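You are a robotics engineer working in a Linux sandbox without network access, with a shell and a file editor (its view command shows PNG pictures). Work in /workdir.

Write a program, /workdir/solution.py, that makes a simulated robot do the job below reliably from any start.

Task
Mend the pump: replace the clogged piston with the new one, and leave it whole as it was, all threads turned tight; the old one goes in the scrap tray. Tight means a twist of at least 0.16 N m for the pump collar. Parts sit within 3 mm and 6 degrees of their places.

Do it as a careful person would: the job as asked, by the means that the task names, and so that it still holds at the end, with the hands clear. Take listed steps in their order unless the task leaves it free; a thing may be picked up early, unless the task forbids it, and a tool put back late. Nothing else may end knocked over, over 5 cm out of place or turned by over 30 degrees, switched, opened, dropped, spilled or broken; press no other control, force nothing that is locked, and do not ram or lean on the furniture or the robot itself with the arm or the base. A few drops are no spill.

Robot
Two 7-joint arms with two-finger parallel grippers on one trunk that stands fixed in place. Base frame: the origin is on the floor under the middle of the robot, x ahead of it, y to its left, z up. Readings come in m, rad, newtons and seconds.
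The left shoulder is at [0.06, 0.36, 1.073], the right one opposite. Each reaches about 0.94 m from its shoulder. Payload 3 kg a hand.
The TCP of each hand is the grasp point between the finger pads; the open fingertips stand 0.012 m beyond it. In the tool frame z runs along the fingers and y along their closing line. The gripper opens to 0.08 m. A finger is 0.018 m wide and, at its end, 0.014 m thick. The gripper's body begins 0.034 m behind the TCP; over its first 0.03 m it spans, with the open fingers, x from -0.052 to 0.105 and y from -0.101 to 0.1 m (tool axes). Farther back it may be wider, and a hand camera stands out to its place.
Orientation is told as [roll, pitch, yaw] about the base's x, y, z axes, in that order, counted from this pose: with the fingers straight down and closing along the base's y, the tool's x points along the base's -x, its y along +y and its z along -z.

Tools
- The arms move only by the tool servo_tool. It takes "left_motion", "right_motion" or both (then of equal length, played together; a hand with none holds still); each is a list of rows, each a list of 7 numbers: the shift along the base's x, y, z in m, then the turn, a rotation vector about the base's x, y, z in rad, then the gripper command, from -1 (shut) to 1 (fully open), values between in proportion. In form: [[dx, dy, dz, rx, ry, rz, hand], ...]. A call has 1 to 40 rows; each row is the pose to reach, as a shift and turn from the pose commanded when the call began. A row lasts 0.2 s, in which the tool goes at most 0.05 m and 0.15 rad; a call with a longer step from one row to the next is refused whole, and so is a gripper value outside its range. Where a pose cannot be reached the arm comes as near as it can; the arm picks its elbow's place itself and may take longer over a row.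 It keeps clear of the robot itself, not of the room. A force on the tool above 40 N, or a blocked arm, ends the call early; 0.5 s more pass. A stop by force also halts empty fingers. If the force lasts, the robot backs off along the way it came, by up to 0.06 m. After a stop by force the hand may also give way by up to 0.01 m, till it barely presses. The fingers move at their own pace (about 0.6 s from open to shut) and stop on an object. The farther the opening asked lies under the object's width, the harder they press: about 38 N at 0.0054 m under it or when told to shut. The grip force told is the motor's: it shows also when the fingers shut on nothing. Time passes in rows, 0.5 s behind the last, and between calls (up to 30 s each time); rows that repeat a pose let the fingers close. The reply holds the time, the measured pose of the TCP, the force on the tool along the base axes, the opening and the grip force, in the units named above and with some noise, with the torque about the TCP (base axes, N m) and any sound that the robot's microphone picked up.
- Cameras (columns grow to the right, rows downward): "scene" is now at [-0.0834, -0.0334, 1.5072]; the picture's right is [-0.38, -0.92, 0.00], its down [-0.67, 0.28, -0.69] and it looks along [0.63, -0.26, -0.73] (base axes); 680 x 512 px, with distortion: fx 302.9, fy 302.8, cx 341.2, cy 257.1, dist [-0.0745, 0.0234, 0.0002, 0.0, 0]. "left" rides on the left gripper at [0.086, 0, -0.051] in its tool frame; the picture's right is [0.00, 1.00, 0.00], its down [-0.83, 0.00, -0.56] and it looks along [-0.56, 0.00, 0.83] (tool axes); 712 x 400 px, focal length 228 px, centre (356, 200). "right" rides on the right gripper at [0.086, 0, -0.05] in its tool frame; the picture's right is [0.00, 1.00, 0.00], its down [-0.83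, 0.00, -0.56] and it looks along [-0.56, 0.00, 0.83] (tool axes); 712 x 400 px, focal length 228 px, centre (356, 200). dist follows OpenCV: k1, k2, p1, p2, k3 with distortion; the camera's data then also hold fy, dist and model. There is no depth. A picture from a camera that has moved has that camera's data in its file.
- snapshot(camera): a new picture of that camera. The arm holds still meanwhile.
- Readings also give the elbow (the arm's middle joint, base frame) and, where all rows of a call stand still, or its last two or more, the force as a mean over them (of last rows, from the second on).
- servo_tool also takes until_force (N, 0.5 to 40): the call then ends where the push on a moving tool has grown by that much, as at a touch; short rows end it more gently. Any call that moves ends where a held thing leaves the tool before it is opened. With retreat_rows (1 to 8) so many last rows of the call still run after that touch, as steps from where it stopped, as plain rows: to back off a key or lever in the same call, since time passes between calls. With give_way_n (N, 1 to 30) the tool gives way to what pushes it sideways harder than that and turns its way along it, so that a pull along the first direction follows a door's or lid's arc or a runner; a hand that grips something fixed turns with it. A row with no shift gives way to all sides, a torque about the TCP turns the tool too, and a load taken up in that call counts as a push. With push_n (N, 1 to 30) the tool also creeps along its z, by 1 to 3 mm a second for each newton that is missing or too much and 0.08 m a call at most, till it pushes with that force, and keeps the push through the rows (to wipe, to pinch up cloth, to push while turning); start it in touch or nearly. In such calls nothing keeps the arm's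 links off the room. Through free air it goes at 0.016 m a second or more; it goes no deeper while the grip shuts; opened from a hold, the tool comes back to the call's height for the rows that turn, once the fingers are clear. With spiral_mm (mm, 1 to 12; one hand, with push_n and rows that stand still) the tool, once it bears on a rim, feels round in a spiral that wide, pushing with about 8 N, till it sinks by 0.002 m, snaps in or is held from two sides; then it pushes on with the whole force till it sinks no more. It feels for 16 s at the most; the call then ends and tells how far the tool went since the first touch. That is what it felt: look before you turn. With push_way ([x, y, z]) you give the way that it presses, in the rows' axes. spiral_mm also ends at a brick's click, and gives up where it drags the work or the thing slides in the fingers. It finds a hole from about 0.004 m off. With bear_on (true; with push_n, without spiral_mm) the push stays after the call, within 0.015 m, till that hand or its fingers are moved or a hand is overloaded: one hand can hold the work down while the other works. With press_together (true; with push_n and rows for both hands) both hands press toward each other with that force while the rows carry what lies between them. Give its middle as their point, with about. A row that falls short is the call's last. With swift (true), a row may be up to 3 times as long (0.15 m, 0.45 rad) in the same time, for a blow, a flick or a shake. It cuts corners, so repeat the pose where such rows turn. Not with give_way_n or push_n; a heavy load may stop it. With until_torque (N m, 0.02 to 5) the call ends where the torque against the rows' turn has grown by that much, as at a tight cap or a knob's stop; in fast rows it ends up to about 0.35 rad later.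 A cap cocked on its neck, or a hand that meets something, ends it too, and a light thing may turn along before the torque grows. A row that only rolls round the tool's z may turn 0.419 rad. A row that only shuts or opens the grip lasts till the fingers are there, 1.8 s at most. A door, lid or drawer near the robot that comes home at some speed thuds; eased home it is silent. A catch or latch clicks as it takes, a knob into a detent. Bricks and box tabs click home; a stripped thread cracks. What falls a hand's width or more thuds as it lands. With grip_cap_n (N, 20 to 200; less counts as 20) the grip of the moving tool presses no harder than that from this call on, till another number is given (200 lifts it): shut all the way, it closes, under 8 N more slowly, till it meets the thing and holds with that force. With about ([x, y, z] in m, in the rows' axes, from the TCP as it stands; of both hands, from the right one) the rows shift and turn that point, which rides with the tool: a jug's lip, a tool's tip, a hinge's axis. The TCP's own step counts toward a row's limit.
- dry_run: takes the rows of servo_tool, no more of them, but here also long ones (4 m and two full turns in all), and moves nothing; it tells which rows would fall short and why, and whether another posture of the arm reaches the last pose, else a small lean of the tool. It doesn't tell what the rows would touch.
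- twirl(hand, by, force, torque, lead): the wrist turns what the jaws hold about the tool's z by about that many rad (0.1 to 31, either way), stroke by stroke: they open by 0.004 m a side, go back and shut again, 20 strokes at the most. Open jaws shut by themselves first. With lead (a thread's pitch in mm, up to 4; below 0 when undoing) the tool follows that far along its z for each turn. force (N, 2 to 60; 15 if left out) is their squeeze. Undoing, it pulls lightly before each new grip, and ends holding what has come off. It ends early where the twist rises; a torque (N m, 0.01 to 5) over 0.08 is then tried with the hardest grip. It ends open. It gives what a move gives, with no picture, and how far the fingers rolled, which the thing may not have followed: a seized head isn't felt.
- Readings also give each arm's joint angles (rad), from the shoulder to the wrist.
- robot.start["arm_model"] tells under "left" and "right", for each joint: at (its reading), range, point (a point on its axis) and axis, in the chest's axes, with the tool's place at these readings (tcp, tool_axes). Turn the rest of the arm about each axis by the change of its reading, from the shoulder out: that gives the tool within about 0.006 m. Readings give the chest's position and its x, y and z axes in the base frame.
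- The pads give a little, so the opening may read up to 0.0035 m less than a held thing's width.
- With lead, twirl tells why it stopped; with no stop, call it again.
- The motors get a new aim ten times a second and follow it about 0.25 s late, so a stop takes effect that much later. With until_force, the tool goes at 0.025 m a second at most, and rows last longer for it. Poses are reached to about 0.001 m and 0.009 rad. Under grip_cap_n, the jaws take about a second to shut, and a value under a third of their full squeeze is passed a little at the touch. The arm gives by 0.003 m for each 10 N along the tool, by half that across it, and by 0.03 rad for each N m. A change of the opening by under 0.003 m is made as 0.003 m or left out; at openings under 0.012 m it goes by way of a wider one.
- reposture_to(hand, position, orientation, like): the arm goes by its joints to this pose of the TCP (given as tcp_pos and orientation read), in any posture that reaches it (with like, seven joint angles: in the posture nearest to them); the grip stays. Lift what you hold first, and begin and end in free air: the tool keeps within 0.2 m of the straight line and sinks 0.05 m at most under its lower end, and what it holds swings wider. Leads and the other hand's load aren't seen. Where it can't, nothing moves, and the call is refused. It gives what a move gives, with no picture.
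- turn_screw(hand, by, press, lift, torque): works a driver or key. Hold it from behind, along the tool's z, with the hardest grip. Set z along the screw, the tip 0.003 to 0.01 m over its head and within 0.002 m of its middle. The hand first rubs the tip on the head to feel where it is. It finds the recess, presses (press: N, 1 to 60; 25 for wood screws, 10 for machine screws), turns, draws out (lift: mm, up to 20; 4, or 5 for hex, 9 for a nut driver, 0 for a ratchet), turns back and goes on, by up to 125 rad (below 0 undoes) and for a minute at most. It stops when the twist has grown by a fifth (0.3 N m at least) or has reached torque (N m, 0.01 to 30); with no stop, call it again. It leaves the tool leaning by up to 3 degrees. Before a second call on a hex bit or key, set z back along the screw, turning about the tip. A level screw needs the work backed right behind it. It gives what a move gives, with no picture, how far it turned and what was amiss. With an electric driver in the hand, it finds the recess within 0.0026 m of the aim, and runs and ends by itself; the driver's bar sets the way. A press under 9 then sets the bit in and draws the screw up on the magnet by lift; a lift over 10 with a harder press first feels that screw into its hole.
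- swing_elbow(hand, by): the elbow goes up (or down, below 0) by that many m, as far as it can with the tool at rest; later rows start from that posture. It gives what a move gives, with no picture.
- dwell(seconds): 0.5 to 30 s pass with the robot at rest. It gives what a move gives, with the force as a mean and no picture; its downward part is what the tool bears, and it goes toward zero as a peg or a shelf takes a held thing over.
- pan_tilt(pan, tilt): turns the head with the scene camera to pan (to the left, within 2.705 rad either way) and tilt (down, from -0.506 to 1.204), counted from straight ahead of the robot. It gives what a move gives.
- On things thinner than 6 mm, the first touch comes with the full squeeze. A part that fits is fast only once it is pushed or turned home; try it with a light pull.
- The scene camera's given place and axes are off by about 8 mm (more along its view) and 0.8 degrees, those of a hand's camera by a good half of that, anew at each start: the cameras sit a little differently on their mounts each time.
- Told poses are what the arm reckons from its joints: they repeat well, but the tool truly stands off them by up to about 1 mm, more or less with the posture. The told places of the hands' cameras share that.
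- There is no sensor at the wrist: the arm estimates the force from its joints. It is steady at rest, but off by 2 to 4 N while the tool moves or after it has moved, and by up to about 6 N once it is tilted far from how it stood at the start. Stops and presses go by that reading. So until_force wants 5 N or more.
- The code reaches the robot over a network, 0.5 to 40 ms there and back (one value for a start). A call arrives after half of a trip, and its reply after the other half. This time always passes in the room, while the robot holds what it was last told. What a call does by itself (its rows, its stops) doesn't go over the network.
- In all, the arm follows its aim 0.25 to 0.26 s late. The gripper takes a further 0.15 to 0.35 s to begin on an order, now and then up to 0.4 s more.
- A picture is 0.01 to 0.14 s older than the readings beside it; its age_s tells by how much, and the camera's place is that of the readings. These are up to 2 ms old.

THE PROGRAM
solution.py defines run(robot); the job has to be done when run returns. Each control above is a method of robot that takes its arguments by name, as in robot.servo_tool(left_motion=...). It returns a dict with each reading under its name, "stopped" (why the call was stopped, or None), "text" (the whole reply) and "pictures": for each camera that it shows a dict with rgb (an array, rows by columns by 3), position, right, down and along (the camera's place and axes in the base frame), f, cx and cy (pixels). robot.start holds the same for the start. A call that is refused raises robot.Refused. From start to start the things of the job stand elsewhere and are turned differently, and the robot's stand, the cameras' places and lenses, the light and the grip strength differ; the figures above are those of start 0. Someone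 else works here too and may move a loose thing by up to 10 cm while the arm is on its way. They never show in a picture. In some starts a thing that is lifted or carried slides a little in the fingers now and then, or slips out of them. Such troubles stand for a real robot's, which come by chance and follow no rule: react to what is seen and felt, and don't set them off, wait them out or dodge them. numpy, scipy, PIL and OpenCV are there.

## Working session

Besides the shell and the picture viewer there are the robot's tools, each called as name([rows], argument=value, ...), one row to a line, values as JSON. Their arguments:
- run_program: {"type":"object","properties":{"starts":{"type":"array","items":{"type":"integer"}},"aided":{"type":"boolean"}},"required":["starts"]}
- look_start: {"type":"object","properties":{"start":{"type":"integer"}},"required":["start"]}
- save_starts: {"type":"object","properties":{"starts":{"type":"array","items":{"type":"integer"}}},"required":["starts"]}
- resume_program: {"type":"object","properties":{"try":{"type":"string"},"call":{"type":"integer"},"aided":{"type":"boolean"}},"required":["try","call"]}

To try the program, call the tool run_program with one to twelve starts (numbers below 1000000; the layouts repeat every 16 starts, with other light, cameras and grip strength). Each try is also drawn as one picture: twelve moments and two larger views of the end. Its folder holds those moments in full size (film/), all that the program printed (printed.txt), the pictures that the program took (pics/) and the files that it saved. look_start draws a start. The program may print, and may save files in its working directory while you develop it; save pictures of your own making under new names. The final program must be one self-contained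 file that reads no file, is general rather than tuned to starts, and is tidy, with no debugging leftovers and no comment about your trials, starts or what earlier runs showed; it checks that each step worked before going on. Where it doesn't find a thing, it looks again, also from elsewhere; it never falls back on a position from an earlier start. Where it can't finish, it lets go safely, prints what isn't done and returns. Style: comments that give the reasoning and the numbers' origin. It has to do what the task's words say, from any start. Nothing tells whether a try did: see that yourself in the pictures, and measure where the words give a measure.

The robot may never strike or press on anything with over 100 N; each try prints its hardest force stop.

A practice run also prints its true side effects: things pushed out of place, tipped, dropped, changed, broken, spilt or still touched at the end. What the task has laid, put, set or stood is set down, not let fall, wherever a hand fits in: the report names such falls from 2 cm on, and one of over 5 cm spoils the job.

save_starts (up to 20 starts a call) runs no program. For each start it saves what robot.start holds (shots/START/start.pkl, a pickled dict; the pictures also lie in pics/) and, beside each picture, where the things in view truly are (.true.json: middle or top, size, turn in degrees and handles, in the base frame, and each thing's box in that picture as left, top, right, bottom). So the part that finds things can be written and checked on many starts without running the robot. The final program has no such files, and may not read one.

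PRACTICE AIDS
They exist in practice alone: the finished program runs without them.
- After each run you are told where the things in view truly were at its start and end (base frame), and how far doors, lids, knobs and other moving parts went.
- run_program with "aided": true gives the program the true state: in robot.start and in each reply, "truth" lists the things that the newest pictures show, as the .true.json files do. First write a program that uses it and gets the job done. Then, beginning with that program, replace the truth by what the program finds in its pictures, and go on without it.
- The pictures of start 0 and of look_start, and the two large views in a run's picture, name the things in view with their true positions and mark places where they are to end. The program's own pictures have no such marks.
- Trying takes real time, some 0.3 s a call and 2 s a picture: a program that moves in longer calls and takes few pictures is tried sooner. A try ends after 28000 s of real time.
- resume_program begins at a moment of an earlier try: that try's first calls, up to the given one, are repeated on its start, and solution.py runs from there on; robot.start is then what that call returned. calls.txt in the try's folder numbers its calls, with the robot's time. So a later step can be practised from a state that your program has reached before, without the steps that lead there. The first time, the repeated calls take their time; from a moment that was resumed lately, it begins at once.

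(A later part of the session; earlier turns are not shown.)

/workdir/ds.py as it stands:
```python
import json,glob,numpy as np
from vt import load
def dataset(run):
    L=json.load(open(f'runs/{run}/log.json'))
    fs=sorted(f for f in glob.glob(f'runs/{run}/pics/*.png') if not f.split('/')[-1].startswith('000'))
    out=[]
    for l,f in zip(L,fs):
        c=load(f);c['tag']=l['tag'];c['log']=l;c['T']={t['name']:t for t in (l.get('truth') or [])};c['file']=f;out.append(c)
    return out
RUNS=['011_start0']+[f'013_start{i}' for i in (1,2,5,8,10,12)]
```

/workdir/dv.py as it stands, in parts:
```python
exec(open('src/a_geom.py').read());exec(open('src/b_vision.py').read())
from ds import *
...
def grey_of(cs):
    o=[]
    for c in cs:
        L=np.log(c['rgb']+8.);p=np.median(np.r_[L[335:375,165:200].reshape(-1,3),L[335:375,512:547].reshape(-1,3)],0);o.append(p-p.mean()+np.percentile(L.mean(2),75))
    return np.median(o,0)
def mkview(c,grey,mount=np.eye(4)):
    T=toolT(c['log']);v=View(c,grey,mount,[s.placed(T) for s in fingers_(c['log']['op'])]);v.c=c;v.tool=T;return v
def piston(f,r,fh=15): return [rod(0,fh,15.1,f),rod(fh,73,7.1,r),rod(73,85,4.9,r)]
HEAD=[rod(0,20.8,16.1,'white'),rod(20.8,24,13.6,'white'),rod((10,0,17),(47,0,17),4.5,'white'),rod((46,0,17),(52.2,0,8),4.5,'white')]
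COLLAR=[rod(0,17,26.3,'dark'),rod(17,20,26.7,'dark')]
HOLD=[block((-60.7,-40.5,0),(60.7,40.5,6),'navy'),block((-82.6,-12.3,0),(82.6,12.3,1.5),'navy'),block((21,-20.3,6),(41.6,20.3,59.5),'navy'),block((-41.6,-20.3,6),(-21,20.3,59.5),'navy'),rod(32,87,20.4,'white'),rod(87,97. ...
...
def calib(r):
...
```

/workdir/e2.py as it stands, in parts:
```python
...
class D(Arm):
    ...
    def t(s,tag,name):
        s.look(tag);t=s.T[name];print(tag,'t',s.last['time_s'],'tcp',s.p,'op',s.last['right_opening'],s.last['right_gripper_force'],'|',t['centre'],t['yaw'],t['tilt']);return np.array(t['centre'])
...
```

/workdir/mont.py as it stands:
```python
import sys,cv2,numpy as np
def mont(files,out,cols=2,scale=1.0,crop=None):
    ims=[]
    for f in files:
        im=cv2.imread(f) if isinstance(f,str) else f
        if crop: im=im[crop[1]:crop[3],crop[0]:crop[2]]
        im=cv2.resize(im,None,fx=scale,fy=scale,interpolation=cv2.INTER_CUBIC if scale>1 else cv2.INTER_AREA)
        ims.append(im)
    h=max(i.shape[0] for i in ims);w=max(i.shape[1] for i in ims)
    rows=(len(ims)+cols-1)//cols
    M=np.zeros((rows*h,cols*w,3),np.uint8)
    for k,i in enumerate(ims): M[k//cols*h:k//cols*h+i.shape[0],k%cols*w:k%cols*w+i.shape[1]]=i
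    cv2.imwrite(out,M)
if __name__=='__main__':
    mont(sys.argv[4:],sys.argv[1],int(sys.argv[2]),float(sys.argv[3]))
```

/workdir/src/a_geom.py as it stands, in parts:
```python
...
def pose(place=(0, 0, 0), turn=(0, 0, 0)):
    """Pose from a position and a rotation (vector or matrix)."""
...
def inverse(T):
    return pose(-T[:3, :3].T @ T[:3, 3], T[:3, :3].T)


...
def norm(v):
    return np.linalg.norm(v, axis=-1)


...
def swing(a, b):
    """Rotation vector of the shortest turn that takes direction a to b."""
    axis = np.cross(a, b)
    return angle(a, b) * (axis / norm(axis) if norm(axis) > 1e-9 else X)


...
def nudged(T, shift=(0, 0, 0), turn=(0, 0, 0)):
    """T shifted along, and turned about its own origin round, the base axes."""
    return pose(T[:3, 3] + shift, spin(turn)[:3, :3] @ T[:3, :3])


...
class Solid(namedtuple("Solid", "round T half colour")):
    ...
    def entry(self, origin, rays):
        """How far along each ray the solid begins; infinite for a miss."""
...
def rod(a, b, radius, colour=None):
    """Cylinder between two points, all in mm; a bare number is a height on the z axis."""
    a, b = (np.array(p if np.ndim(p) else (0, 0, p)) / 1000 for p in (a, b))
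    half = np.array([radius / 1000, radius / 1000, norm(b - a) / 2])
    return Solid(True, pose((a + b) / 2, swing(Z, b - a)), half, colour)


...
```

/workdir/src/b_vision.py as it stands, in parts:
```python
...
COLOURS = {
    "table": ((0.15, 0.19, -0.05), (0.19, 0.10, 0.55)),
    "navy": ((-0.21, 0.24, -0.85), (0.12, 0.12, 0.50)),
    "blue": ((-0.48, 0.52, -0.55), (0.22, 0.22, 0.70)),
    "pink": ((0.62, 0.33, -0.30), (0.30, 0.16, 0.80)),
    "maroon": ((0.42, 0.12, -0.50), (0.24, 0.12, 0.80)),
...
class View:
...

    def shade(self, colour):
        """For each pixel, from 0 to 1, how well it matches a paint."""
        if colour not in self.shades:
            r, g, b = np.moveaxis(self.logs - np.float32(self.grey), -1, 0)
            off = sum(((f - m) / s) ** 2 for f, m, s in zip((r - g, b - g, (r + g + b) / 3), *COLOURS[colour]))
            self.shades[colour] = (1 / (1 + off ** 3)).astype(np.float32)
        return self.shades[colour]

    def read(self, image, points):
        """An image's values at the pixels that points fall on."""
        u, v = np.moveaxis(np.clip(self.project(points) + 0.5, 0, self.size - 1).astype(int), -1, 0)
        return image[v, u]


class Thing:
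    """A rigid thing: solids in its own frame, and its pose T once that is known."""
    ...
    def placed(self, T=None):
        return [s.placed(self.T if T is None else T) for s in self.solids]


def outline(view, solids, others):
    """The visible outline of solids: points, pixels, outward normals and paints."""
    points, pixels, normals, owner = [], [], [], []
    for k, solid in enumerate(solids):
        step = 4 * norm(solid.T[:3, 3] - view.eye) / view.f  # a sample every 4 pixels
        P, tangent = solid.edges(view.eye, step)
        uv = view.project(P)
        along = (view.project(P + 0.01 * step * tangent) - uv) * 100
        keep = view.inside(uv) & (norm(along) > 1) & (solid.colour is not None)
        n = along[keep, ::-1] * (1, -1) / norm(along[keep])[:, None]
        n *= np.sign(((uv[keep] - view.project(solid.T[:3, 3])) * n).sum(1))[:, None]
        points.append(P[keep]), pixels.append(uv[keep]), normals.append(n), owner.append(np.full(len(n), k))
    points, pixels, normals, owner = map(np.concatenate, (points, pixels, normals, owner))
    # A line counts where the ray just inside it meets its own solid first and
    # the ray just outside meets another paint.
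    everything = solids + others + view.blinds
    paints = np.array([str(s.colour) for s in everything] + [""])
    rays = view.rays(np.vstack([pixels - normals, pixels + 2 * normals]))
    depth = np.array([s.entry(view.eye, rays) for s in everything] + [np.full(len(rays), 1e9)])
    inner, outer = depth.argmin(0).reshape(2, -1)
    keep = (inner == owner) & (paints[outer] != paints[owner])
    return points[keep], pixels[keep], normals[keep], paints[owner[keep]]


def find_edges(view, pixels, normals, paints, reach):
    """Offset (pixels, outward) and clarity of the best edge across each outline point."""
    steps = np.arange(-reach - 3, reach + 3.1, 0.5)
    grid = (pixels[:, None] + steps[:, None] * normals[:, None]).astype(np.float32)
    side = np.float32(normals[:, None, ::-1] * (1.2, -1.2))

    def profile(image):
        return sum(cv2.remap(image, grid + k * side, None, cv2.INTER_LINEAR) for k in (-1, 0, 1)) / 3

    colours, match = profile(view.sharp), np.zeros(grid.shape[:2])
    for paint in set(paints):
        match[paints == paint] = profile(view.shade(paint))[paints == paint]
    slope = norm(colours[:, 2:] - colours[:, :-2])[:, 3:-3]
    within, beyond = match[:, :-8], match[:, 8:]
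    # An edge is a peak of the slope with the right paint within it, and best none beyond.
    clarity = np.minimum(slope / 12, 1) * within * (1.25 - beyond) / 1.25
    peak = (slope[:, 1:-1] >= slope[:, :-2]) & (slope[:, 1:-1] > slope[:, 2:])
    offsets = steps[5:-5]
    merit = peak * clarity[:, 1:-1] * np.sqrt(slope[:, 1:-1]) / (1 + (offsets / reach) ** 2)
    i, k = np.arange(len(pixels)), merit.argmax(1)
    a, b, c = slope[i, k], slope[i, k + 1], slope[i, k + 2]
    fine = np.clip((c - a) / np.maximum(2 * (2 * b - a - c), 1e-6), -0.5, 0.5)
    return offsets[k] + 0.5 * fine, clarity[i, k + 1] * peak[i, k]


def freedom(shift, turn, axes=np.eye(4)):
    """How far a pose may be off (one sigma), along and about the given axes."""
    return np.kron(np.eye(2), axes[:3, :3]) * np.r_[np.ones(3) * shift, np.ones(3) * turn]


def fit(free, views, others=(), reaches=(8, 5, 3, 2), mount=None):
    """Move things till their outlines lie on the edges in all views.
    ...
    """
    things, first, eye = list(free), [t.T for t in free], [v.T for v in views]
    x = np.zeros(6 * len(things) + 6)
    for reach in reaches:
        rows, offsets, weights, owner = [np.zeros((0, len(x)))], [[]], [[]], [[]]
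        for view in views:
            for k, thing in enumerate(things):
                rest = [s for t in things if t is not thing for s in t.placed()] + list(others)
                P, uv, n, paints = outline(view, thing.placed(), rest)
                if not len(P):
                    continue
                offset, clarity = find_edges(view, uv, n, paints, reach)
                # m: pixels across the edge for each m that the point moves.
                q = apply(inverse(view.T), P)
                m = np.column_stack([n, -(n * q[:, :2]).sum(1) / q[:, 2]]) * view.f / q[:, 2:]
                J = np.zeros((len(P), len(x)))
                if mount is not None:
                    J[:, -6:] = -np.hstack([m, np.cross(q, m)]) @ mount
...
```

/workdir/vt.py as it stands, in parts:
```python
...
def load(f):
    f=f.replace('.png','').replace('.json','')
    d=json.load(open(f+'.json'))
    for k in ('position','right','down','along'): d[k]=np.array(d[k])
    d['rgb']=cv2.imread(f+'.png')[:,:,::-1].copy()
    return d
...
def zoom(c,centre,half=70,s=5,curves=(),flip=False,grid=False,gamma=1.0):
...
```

View /workdir/v/a.png

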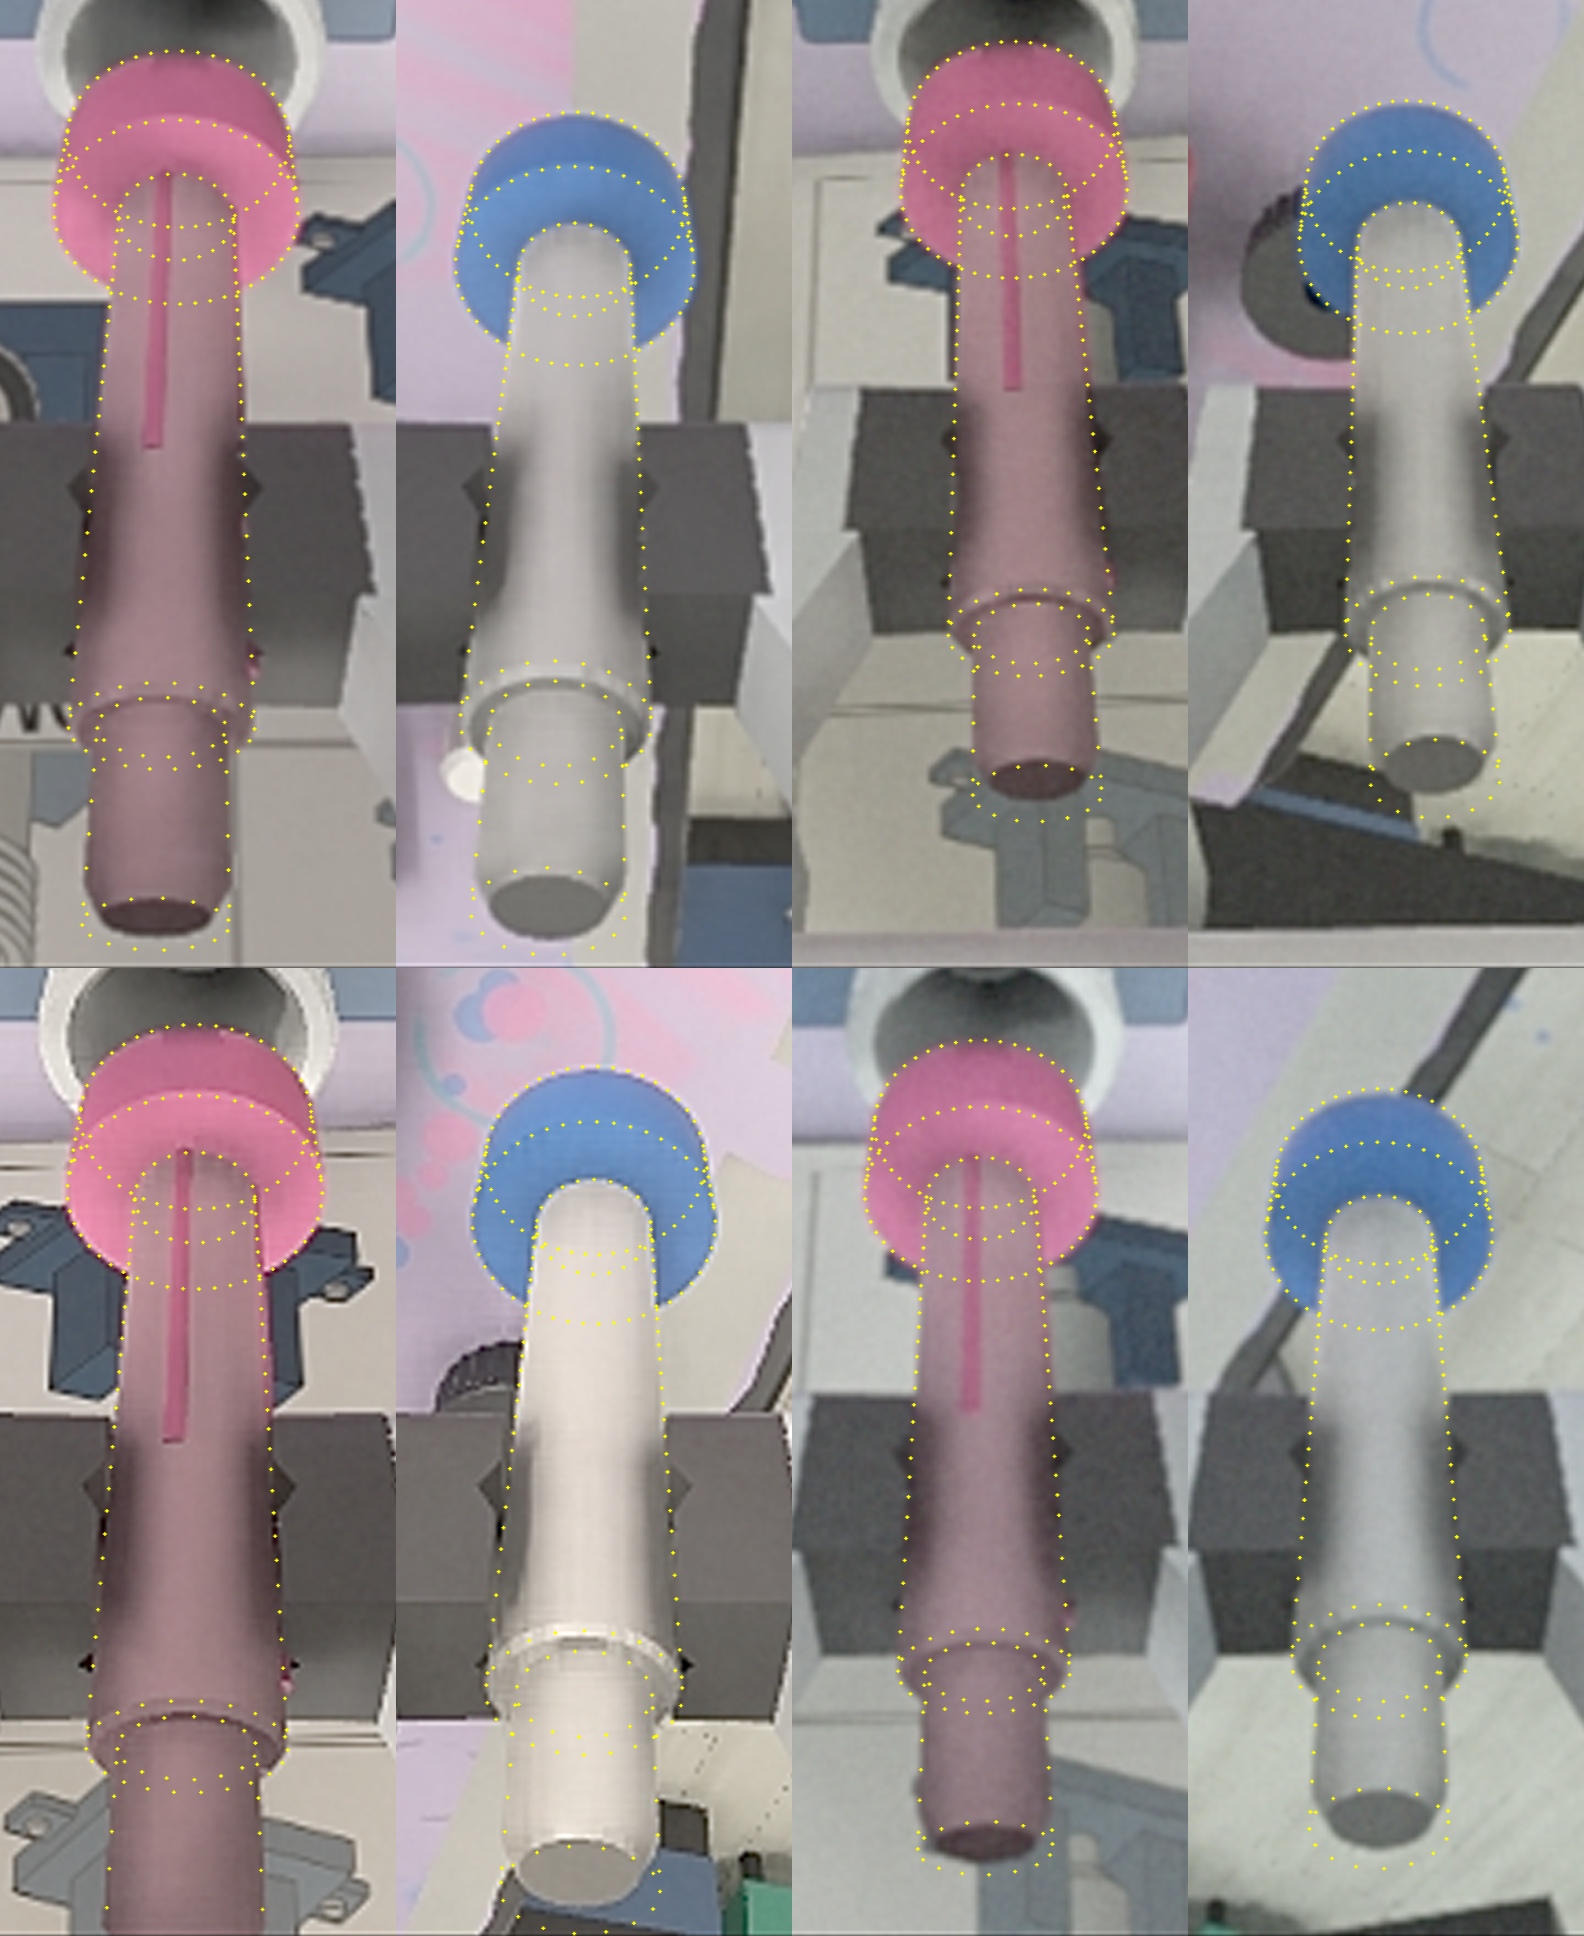

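```bash
cd /workdir; python3 - <<'E'
s=open('src/b_vision.py').read()
s=s.replace('''    def shade(self, colour):
        """For each pixel, from 0 to 1, how well it matches a paint."""
        if colour not in self.shades:
            r, g, b = np.moveaxis(self.logs - np.float32(self.grey), -1, 0)
            off = sum(((f - m) / s) ** 2 for f, m, s in zip((r - g, b - g, (r + g + b) / 3), *COLOURS[colour]))
            self.shades[colour] = (1 / (1 + off ** 3)).astype(np.float32)
        return self.shades[colour]
''','''    def shade(self, colour, slack=1.0):
        """For each pixel, from 0 to 1, how well it matches a paint (with slack, also in shadow)."""
        if (colour, slack) not in self.shades:
            r, g, b = np.moveaxis(self.logs - np.float32(self.grey), -1, 0)
            off = sum(((f - m) / s) ** 2 for f, m, s in zip((r - g, b - g, (r + g + b) / 3), *COLOURS[colour]))
            self.shades[colour, slack] = (1 / (1 + (off / slack ** 2) ** 3)).astype(np.float32)
        return self.shades[colour, slack]
''')
s=s.replace('''    colours, match = profile(view.sharp), np.zeros(grid.shape[:2])
    for paint in set(paints):
        match[paints == paint] = profile(view.shade(paint))[paints == paint]
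    slope = norm(colours[:, 2:] - colours[:, :-2])[:, 3:-3]
    within, beyond = match[:, :-8], match[:, 8:]
''','''    colours = profile(view.sharp)
    slope = norm(colours[:, 2:] - colours[:, :-2])[:, 3:-3]
    within, beyond = np.zeros((2,) + slope.shape)
    for paint in set(paints):
        these = paints == paint
        within[these] = profile(view.shade(paint, SL))[these, :-8]
        beyond[these] = profile(view.shade(paint))[these, 8:]
''')
s=s.replace("within * (1.25 - beyond) / 1.25","within * (1 - BE * beyond)")
s=s.replace('''    keep = (inner == owner) & (paints[outer] != paints[owner])
''','''    keep = (inner == owner) & (paints[outer] != paints[owner])
    if CR and creases:
        rays = points - view.eye
        keep |= np.array([s.entry(view.eye, rays) for s in everything]).min(0) > 0.997
''').replace("def outline(view, solids, others):","SL,BE,CR=1.7,0.7,1\ndef outline(view, solids, others, creases=False):").replace("outline(view, thing.placed(), rest)\n","outline(view, thing.placed(), rest, reach<5)\n")
open('src/b_vision.py','w').write(s)
s=open('dv.py').read()
s=s.replace("rod(73,85,4.9,r)]","rod(73,83.8,5,r),rod(83.8,85,3.8,r)]")
open('dv.py','w').write(s)
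E
cat > t6.py <<'E'
exec(open('dv.py').read())
import pickle
CR=0
CAL={r:calib(r) for r in RUNS}
for SL,BE,CR in ((1,.8,0),(1.7,.7,0),(1.7,.7,1),(2.2,.5,0),(2.2,.5,1)):
  rng=np.random.default_rng(0);res={}
  for r in RUNS:
    D,g,M,pump,C,q=CAL[r];off=pump.T[:3,3]-C
    G={c['tag']:c for c in D}
    for tag,nm,sol,mid in (('head_up','pump head',HEAD,(.02,0,.012)),('head_hover','pump head',HEAD,(.02,0,.012)),('collar_over','pump collar',COLLAR,(0,0,.01)),('collar_hover','pump collar',COLLAR,(0,0,.01)),('old_up','clogged piston',piston('pink','maroon'),(0,0,.0425)),('new_up','new piston',piston('blue','white'),(0,0,.0425)),('new_hover','new piston',piston('blue','white'),(0,0,.0425))):
        c=G[tag];t=c['T'][nm]
        if c['log']['op']<0.005 or (r=='013_start5' and tag=='head_hover'): continue
        v=mkview(c,g,M);T=pose(np.array(t['centre'])+off,Z*(np.radians(t['yaw'])-np.pi/2))
        if t['tilt']>5: T=nudged(T,turn=v.tool[:3,1]*np.radians(-t['tilt']))
        T=T@pose(-np.array(mid))
        for k in range(4):
            d=rng.normal(size=6)*(k>0);th=Thing(nm,sol,v.tool@pose(d[:3]*[.002,0,.002],d[3:]*[0,.06,0])@inverse(v.tool)@T)
            off_=inverse(th.T)@v.tool;th=Thing(nm,[s.placed(inverse(off_)) for s in sol],v.tool.copy())
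            qq=fit({th:freedom((.004,.001,.004),(.02,.15,.02),v.tool)},[v],reaches=(20,12,8,6,4,3,2))
            F=th.T@inverse(off_);e=np.r_[v.tool[:3,:3].T@(F[:3,3]-T[:3,3])*1000,np.degrees(v.tool[:3,:3].T@swing(T[:3,2],F[:3,2]))[1],qq];res.setdefault(nm,[]).append(e)
            if t['tilt']>5: print('   slid',e)
  print(SL,BE,CR)
  for k,e in res.items(): e=np.array(e);print('  ',k.ljust(15),'med',np.median(e,0),'p90',np.percentile(np.abs(e),90,axis=0)[:4],'max',np.abs(e).max(0)[:4])
E
python3 t6.py
```

```text
   slid [-0.39  0.06 -0.81 -0.91  0.66]
   slid [ 0.78  0.02 -1.4   1.26  0.63]
   slid [-0.39  0.06 -0.84 -0.95  0.66]
   slid [-0.42  0.06 -0.76 -0.87  0.66]
1 0.8 0
   pump head       med [ 0.6  -0.06 -0.15  0.4   0.6 ] p90 [1.41 0.55 1.29 2.12] max [1.62 0.68 5.9  5.03]
   pump collar     med [-0.06 -0.14  0.34  0.49  0.84] p90 [0.74 0.45 0.93 0.86] max [1.52 0.49 0.99 1.19]
   clogged piston  med [-0.78  0.14 -0.65 -1.49  0.81] p90 [1.67 0.41 1.06 3.69] max [1.84 0.45 1.16 4.47]
   new piston      med [-1.09 -0.04 -0.46 -1.3   0.7 ] p90 [2.15 0.41 1.66 4.61] max [2.75 0.42 2.63 5.27]
   slid [-0.58  0.07 -0.75 -0.93  0.88]
   slid [ 0.62  0.03 -1.45  1.    0.82]
   slid [-0.58  0.07 -0.76 -0.95  0.88]
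   slid [-0.59  0.07 -0.72 -0.9   0.88]
1.7 0.7 0
   pump head       med [ 0.54 -0.11 -0.09  0.26  0.84] p90 [1.06 0.55 0.65 1.6 ] max [1.37 0.63 3.26 2.97]
   pump collar     med [ 0.22 -0.15  0.24  0.79  0.91] p90 [1.28 0.4  0.62 1.13] max [1.81 0.41 0.72 1.54]
   clogged piston  med [-0.88  0.17 -0.5  -1.07  0.93] p90 [1.56 0.43 0.89 1.68] max [1.65 0.44 0.92 1.92]
   new piston      med [-0.84 -0.04 -0.66 -0.88  0.88] p90 [1.49 0.43 1.35 2.28] max [2.7  0.45 2.26 3.84]
   slid [-0.6   0.07 -0.59 -0.66  0.78]
   slid [ 0.59  0.03 -1.38  0.8   0.69]
   slid [-0.59  0.07 -0.62 -0.69  0.78]
   slid [-0.63  0.07 -0.56 -0.64  0.79]
1.7 0.7 1
   pump head       med [ 0.66 -0.1  -0.22  0.4   0.63] p90 [1.11 0.57 0.74 1.  ] max [1.71 0.65 0.83 2.39]
   pump collar     med [-0.18 -0.17  0.5   0.35  0.71] p90 [1.1  0.4  0.97 0.76] max [1.21 0.47 1.07 0.84]
   clogged piston  med [-0.65  0.18 -0.61 -0.85  0.8 ] p90 [1.5  0.43 0.93 1.13] max [1.57 0.43 0.96 1.15]
   new piston      med [-0.85 -0.03 -0.61 -0.67  0.74] p90 [1.97 0.41 1.25 3.83] max [2.76 0.45 2.71 4.61]
   slid [-0.62  0.07 -0.72 -0.92  0.9 ]
   slid [ 0.57  0.03 -1.45  0.95  0.83]
   slid [-0.62  0.07 -0.75 -0.96  0.9 ]
   slid [-0.65  0.07 -0.69 -0.9   0.9 ]
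2.2 0.5 0
   pump head       med [ 0.44 -0.09 -0.08  0.17  0.85] p90 [1.   0.55 1.1  1.68] max [1.31 0.58 3.3  3.04]
   pump collar     med [ 0.22 -0.13  0.18  0.83  0.91] p90 [1.37 0.4  0.65 1.52] max [1.82 0.41 0.76 1.64]
   clogged piston  med [-0.88  0.17 -0.57 -1.2   0.94] p90 [1.53 0.43 0.87 1.76] max [1.64 0.43 0.96 1.9 ]
   new piston      med [-0.83 -0.04 -0.69 -0.8   0.93] p90 [1.49 0.42 1.24 1.22] max [1.85 0.45 1.55 3.1 ]
   slid [-0.67  0.07 -0.52 -0.57  0.8 ]
   slid [ 0.55  0.04 -1.4   0.76  0.72]
   slid [-0.68  0.07 -0.52 -0.59  0.8 ]
   slid [-0.7   0.08 -0.49 -0.56  0.8 ]
2.2 0.5 1
   pump head       med [ 0.64 -0.09 -0.27  0.42  0.69] p90 [1.1  0.58 0.8  2.25] max [1.65 0.6  3.36 2.46]
   pump collar     med [-0.15 -0.14  0.49  0.35  0.78] p90 [1.03 0.38 0.97 0.8 ] max [1.24 0.45 1.09 1.08]
   clogged piston  med [-0.63  0.18 -0.64 -0.81  0.83] p90 [1.49 0.43 0.92 1.06] max [1.57 0.43 0.97 1.14]
   new piston      med [-0.71 -0.02 -0.57 -0.54  0.8 ] p90 [1.55 0.42 1.16 0.82] max [2.07 0.45 1.56 3.59]
```

```bash
cd /workdir; python3 - <<'E'
s=open('src/b_vision.py').read()
s=s.replace("SL,BE,CR=1.7,0.7,1\ndef outline(view, solids, others, creases=False):","def outline(view, solids, others):").replace("rest, reach<5)","rest)")
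a=s.index("    if CR and creases:");b=s.index("    return points[keep], pixels[keep]")
s=s[:a]+s[b:]
s=s.replace("view.shade(paint, SL)","view.shade(paint, 2.0)").replace("(1 - BE * beyond)","(1 - 0.6 * beyond)")
open('src/b_vision.py','w').write(s)
E
cat > t8.py <<'E'
exec(open('dv.py').read())
from vt import zoom
ims=[]
for r in ('013_start5','013_start12'):
    D=dataset(r)
    for c in D[20:]:
        o=[(n[:6],c['T'][n]['centre'],c['T'][n]['tilt']) for n in ('pump head','pump collar','new piston','clogged piston') if n in c['T'] and c['T'][n]['tilt']>20]
        if o: print(r,c['tag'],c['log']['tcp'][2],o)
    G={c['tag']:c for c in D}
    for tag in ('collar_done','head_pre2','end'): ims.append(G[tag]['rgb'][:,:,::-1])
mont(ims,'v/a.png',2,1.2)
E
python3 t8.py | cut -c1-190 | awk 'NR%3==0'
```

```text
013_start5 collar_started 0.8897 [('new pi', [0.85, -0.126, 0.751], 98)]
013_start5 collar_turned 0.8532 [('pump c', [0.745, -0.152, 0.75], 180), ('new pi', [0.85, -0.126, 0.751], 98)]
013_start5 collar_proof 0.8521 [('pump c', [0.745, -0.152, 0.75], 180), ('new pi', [0.85, -0.126, 0.751], 98)]
013_start5 head_at 0.7551 [('pump c', [0.745, -0.152, 0.75], 180), ('new pi', [0.85, -0.126, 0.751], 98)]
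013_start5 head_touch 0.8803 [('pump c', [0.745, -0.152, 0.75], 180), ('new pi', [0.85, -0.126, 0.751], 98)]
013_start12 new_up 0.9094 [('new pi', [0.789, -0.008, 0.753], 95)]
013_start12 new_left 0.8995 [('new pi', [0.789, -0.008, 0.753], 95)]
013_start12 collar_grip 0.7614 [('new pi', [0.789, -0.008, 0.753], 95)]
013_start12 collar_started 0.8636 [('new pi', [0.789, -0.008, 0.753], 95)]
013_start12 collar_turned 0.8506 [('new pi', [0.789, -0.008, 0.753], 95)]
013_start12 collar_done 0.9209 [('new pi', [0.789, -0.008, 0.753], 95)]
013_start12 head_grip2 0.7556 [('new pi', [0.789, -0.008, 0.753], 95)]
013_start12 head_pushed 0.8748 [('new pi', [0.789, -0.008, 0.753], 95)]
```

View /workdir/v/a.png

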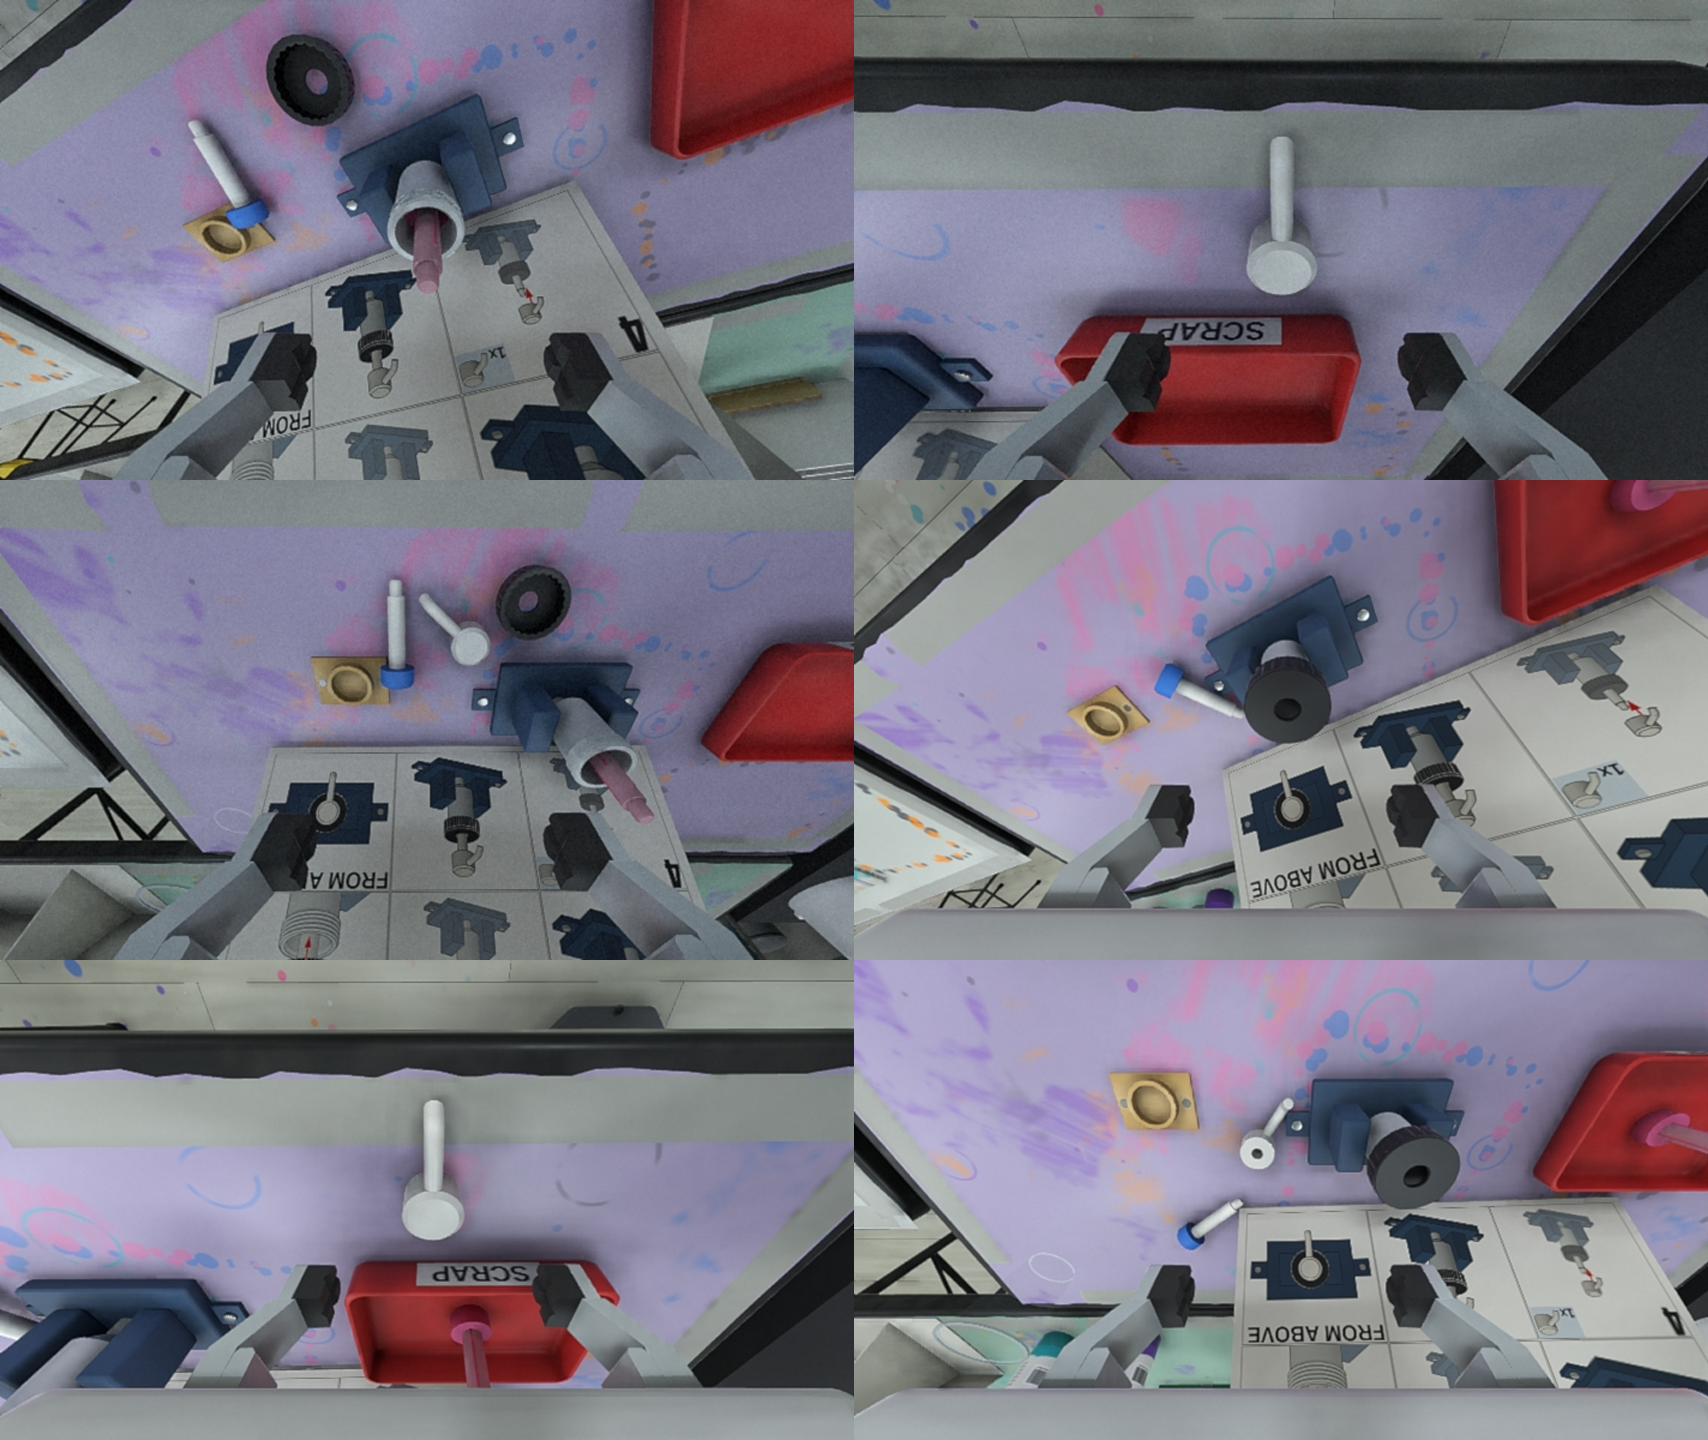

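```bash
cd /workdir; grep -h '^palm' runs/011_start0/printed.txt runs/013_*/printed.txt | tr '\n' ' '; cat > t9.py <<'E'
exec(open('dv.py').read())
for r in RUNS:
    D=dataset(r);T0={}
    for c in D[:8]: T0.update(c['T'])
    g=grey_of(D[1:8]);o=[]
    for n in (5,8):
        V=[mkview(c,g) for c in D[1:n]]
        C=np.array(T0['pump collar']['centre']);C[2]=0.74;P=pose(C+[0.004,-.003,0.008],Z*(.06+np.radians(T0['pump collar']['yaw'])))
        pump=Thing('pump',HOLD+[s.placed(pose((0,0,0.0835))) for s in COLLAR]+[s.placed(pose((0,0,0.132),-Z*np.pi/2)) for s in HEAD]+[rod(104,132,7,'maroon')],P)
        q=fit({pump:freedom((.01,.01,.01),(0,0,.1))},V,reaches=(16,12,8,5,3,2,2),mount=freedom(.006,.008))
        o.append(np.r_[(pump.T[:3,3]-C)*1000,q])
    print(r,*o)
from vt import zoom
ims=[]
for s in (0,3,7,14):
    import pickle;st=pickle.load(open(f'shots/{s}/start.pkl','rb'))
    c=load(f'shots/{s}/pics/000_scene');ims.append(zoom(c,np.array(st['right_tcp_pos'])+[0,0,0.1],85,5))
mont(ims[:2],'v/a.png',2)
E
python3 t9.py; ls runs/013_start1/film
```

```text
palm 0.8489 palm 0.8489 palm 0.849 palm 0.8484 palm 0.8496 palm 0.8479 palm 0.849 011_start0 [-0.1  -0.97  1.64  0.93] [ 0.03 -0.97  0.61  0.92]
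013_start1 [ 0.2  -2.16  1.28  0.93] [ 0.2  -2.19  1.65  0.92]
013_start2 [2.13 0.08 2.59 0.93] [ 2.11 -0.12  1.47  0.92]
013_start5 [-0.94 -0.99  1.22  0.93] [-0.6  -0.98  0.5   0.92]
013_start8 [1.12 0.07 1.03 0.95] [1.22 0.07 0.67 0.94]
013_start10 [ 0.73 -0.47  1.16  0.91] [ 0.69 -0.75  1.31  0.91]
013_start12 [-0.73 -0.98  0.38  0.93] [-0.9  -0.96  1.15  0.91]
00_0s.png
01_13s.png
02_32s.png
03_52s.png
04_69s.png
05_86s.png
06_106s.png
07_129s.png
08_152s.png
09_182s.png
10_236s.png
11_263s.png
```

View /workdir/v/a.png

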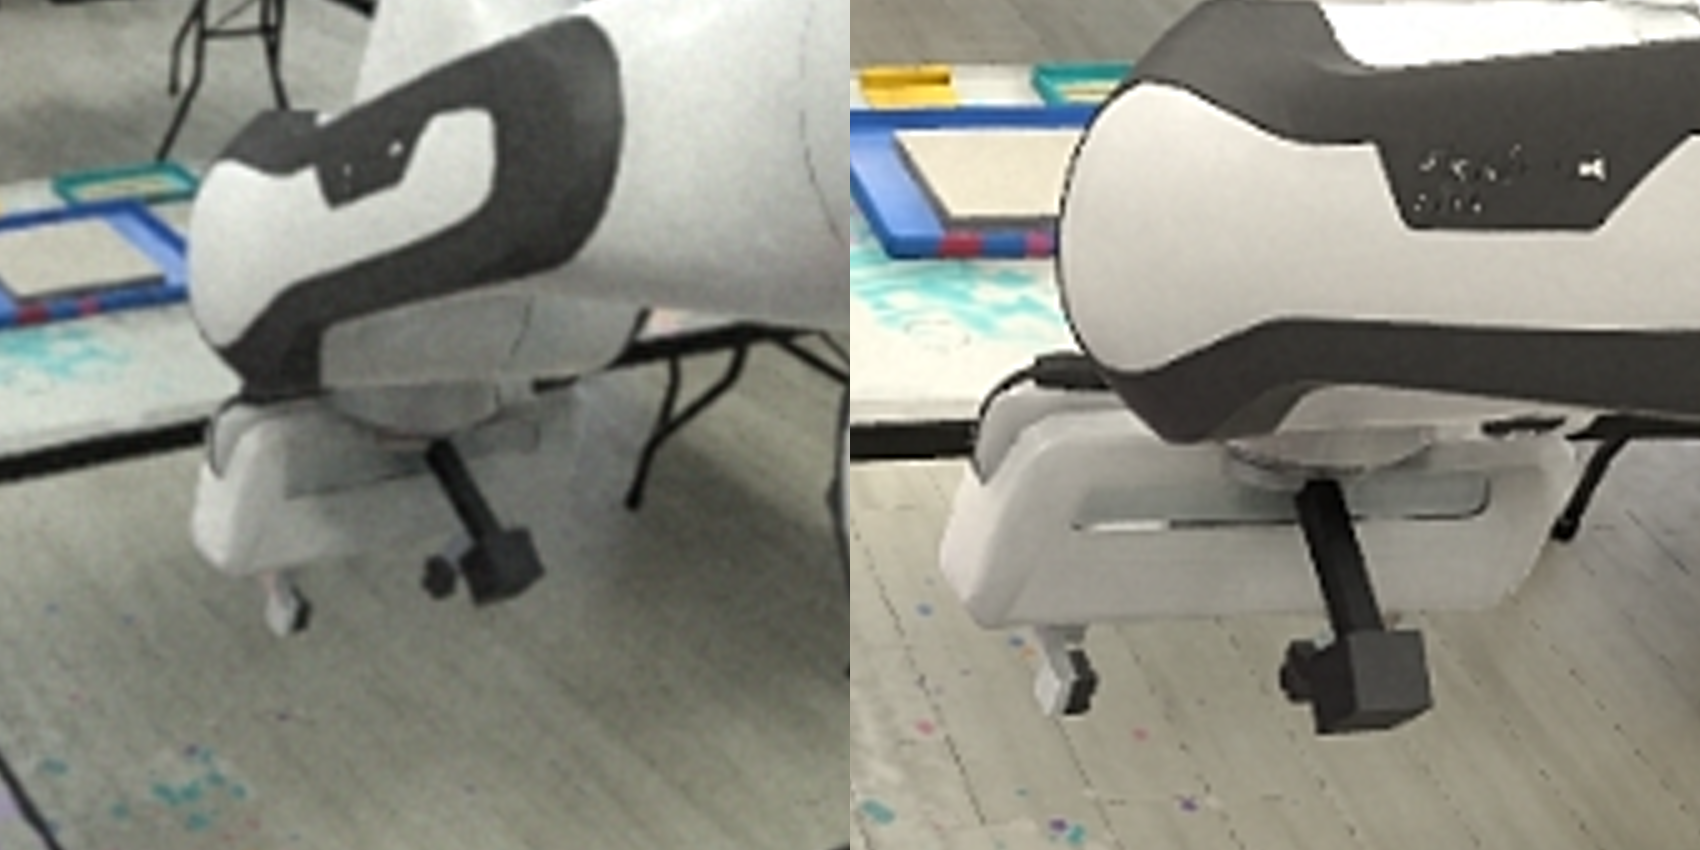

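```bash
cd /workdir; python3 -c "
import json
for s in range(16):
    T={}
    for k in ('scene','right','left'):
        for t in json.load(open(f'shots/{s}/pics/000_{k}.true.json'))['things']: T[t['name']]=t
    if s==0: print(list(T))
    print(s,[(n,T[n].get('centre'),T[n].get('yaw'),T[n].get('tilt'),T[n].get('size')) for n in T if 'leaf' in n or 'instr' in n or 'cup' in n or 'stand' in n or 'sheet' in n][:3])
"; cat > t10.py <<'E'
exec(open('dv.py').read())
D,g,M,pump,C,q=calib('013_start5')
ims=[]
for c in (D[3],D[-1]):
    v=mkview(c,g,M);ims.append(c['rgb'][:,:,::-1])
    ims.append((np.stack([v.shade('white'),v.shade('table'),v.shade('brass')+v.shade('pink')],-1)*255).astype(np.uint8))
    ims.append((np.stack([v.shade('blue')+v.shade('navy')*.5,v.shade('dark'),v.shade('red')+.5*v.shade('maroon')],-1).clip(0,1)*255).astype(np.uint8))
mont(ims,'v/a.png',3,0.9)
L=v.logs-g;f=np.stack([L[...,0]-L[...,1],L[...,2]-L[...,1],L.mean(2)],-1)
for n,(u,w) in dict(tape=(330,20),leaf=(270,380),head=(392,138),floor=(20,10),brass=(268,143),orange=(445,200)).items(): print(n,f[w-1:w+2,u-1:u+2].mean((0,1)))
E
python3 t10.py
```

```text
['new piston', 'pump collar', 'pump head', 'clogged piston', 'scrap', 'leaflet', 'scrap tray']
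0 [('leaflet', [0.705, 0.201, 0.873], -180.0, 0, [0.42, 0.193, 0.265])]
1 [('leaflet', [0.729, 0.175, 0.873], 3.0, 0, [0.42, 0.193, 0.265])]
2 [('leaflet', [0.791, -0.128, 0.873], -46.0, 0, [0.42, 0.193, 0.265])]
3 [('leaflet', [0.655, 0.301, 0.873], -180.0, 0, [0.42, 0.193, 0.265])]
4 [('leaflet', [0.655, 0.401, 0.873], -180.0, 0, [0.42, 0.193, 0.265])]
5 [('leaflet', [0.655, 0.351, 0.873], -180.0, 0, [0.42, 0.193, 0.265])]
6 [('leaflet', [0.898, -0.08, 0.873], -46.0, 0, [0.42, 0.193, 0.265])]
7 [('leaflet', [0.655, 0.201, 0.873], -180.0, 0, [0.42, 0.193, 0.265])]
8 [('leaflet', [0.655, 0.351, 0.873], 180.0, 0, [0.42, 0.193, 0.265])]
9 [('leaflet', [0.655, 0.401, 0.873], -180.0, 0, [0.42, 0.193, 0.265])]
10 [('leaflet', [0.821, -0.14, 0.873], -44.0, 0, [0.42, 0.193, 0.265])]
11 []
12 [('leaflet', [0.655, 0.401, 0.873], -180.0, 0, [0.42, 0.193, 0.265])]
13 [('leaflet', [0.655, 0.401, 0.873], -180.0, 0, [0.42, 0.193, 0.265])]
14 [('leaflet', [0.655, 0.301, 0.873], -180.0, 0, [0.42, 0.193, 0.265])]
15 [('leaflet', [0.655, 0.351, 0.873], -180.0, 0, [0.42, 0.193, 0.265])]
tape [ 0.03 -0.02 -0.04]
leaf [ 0.02 -0.04 -0.26]
head [ 0.02 -0.01  0.21]
floor [ 0.01 -0.03 -0.01]
brass [ 0.09  0.17 -0.08]
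orange [-0.18  0.26 -0.64]
```

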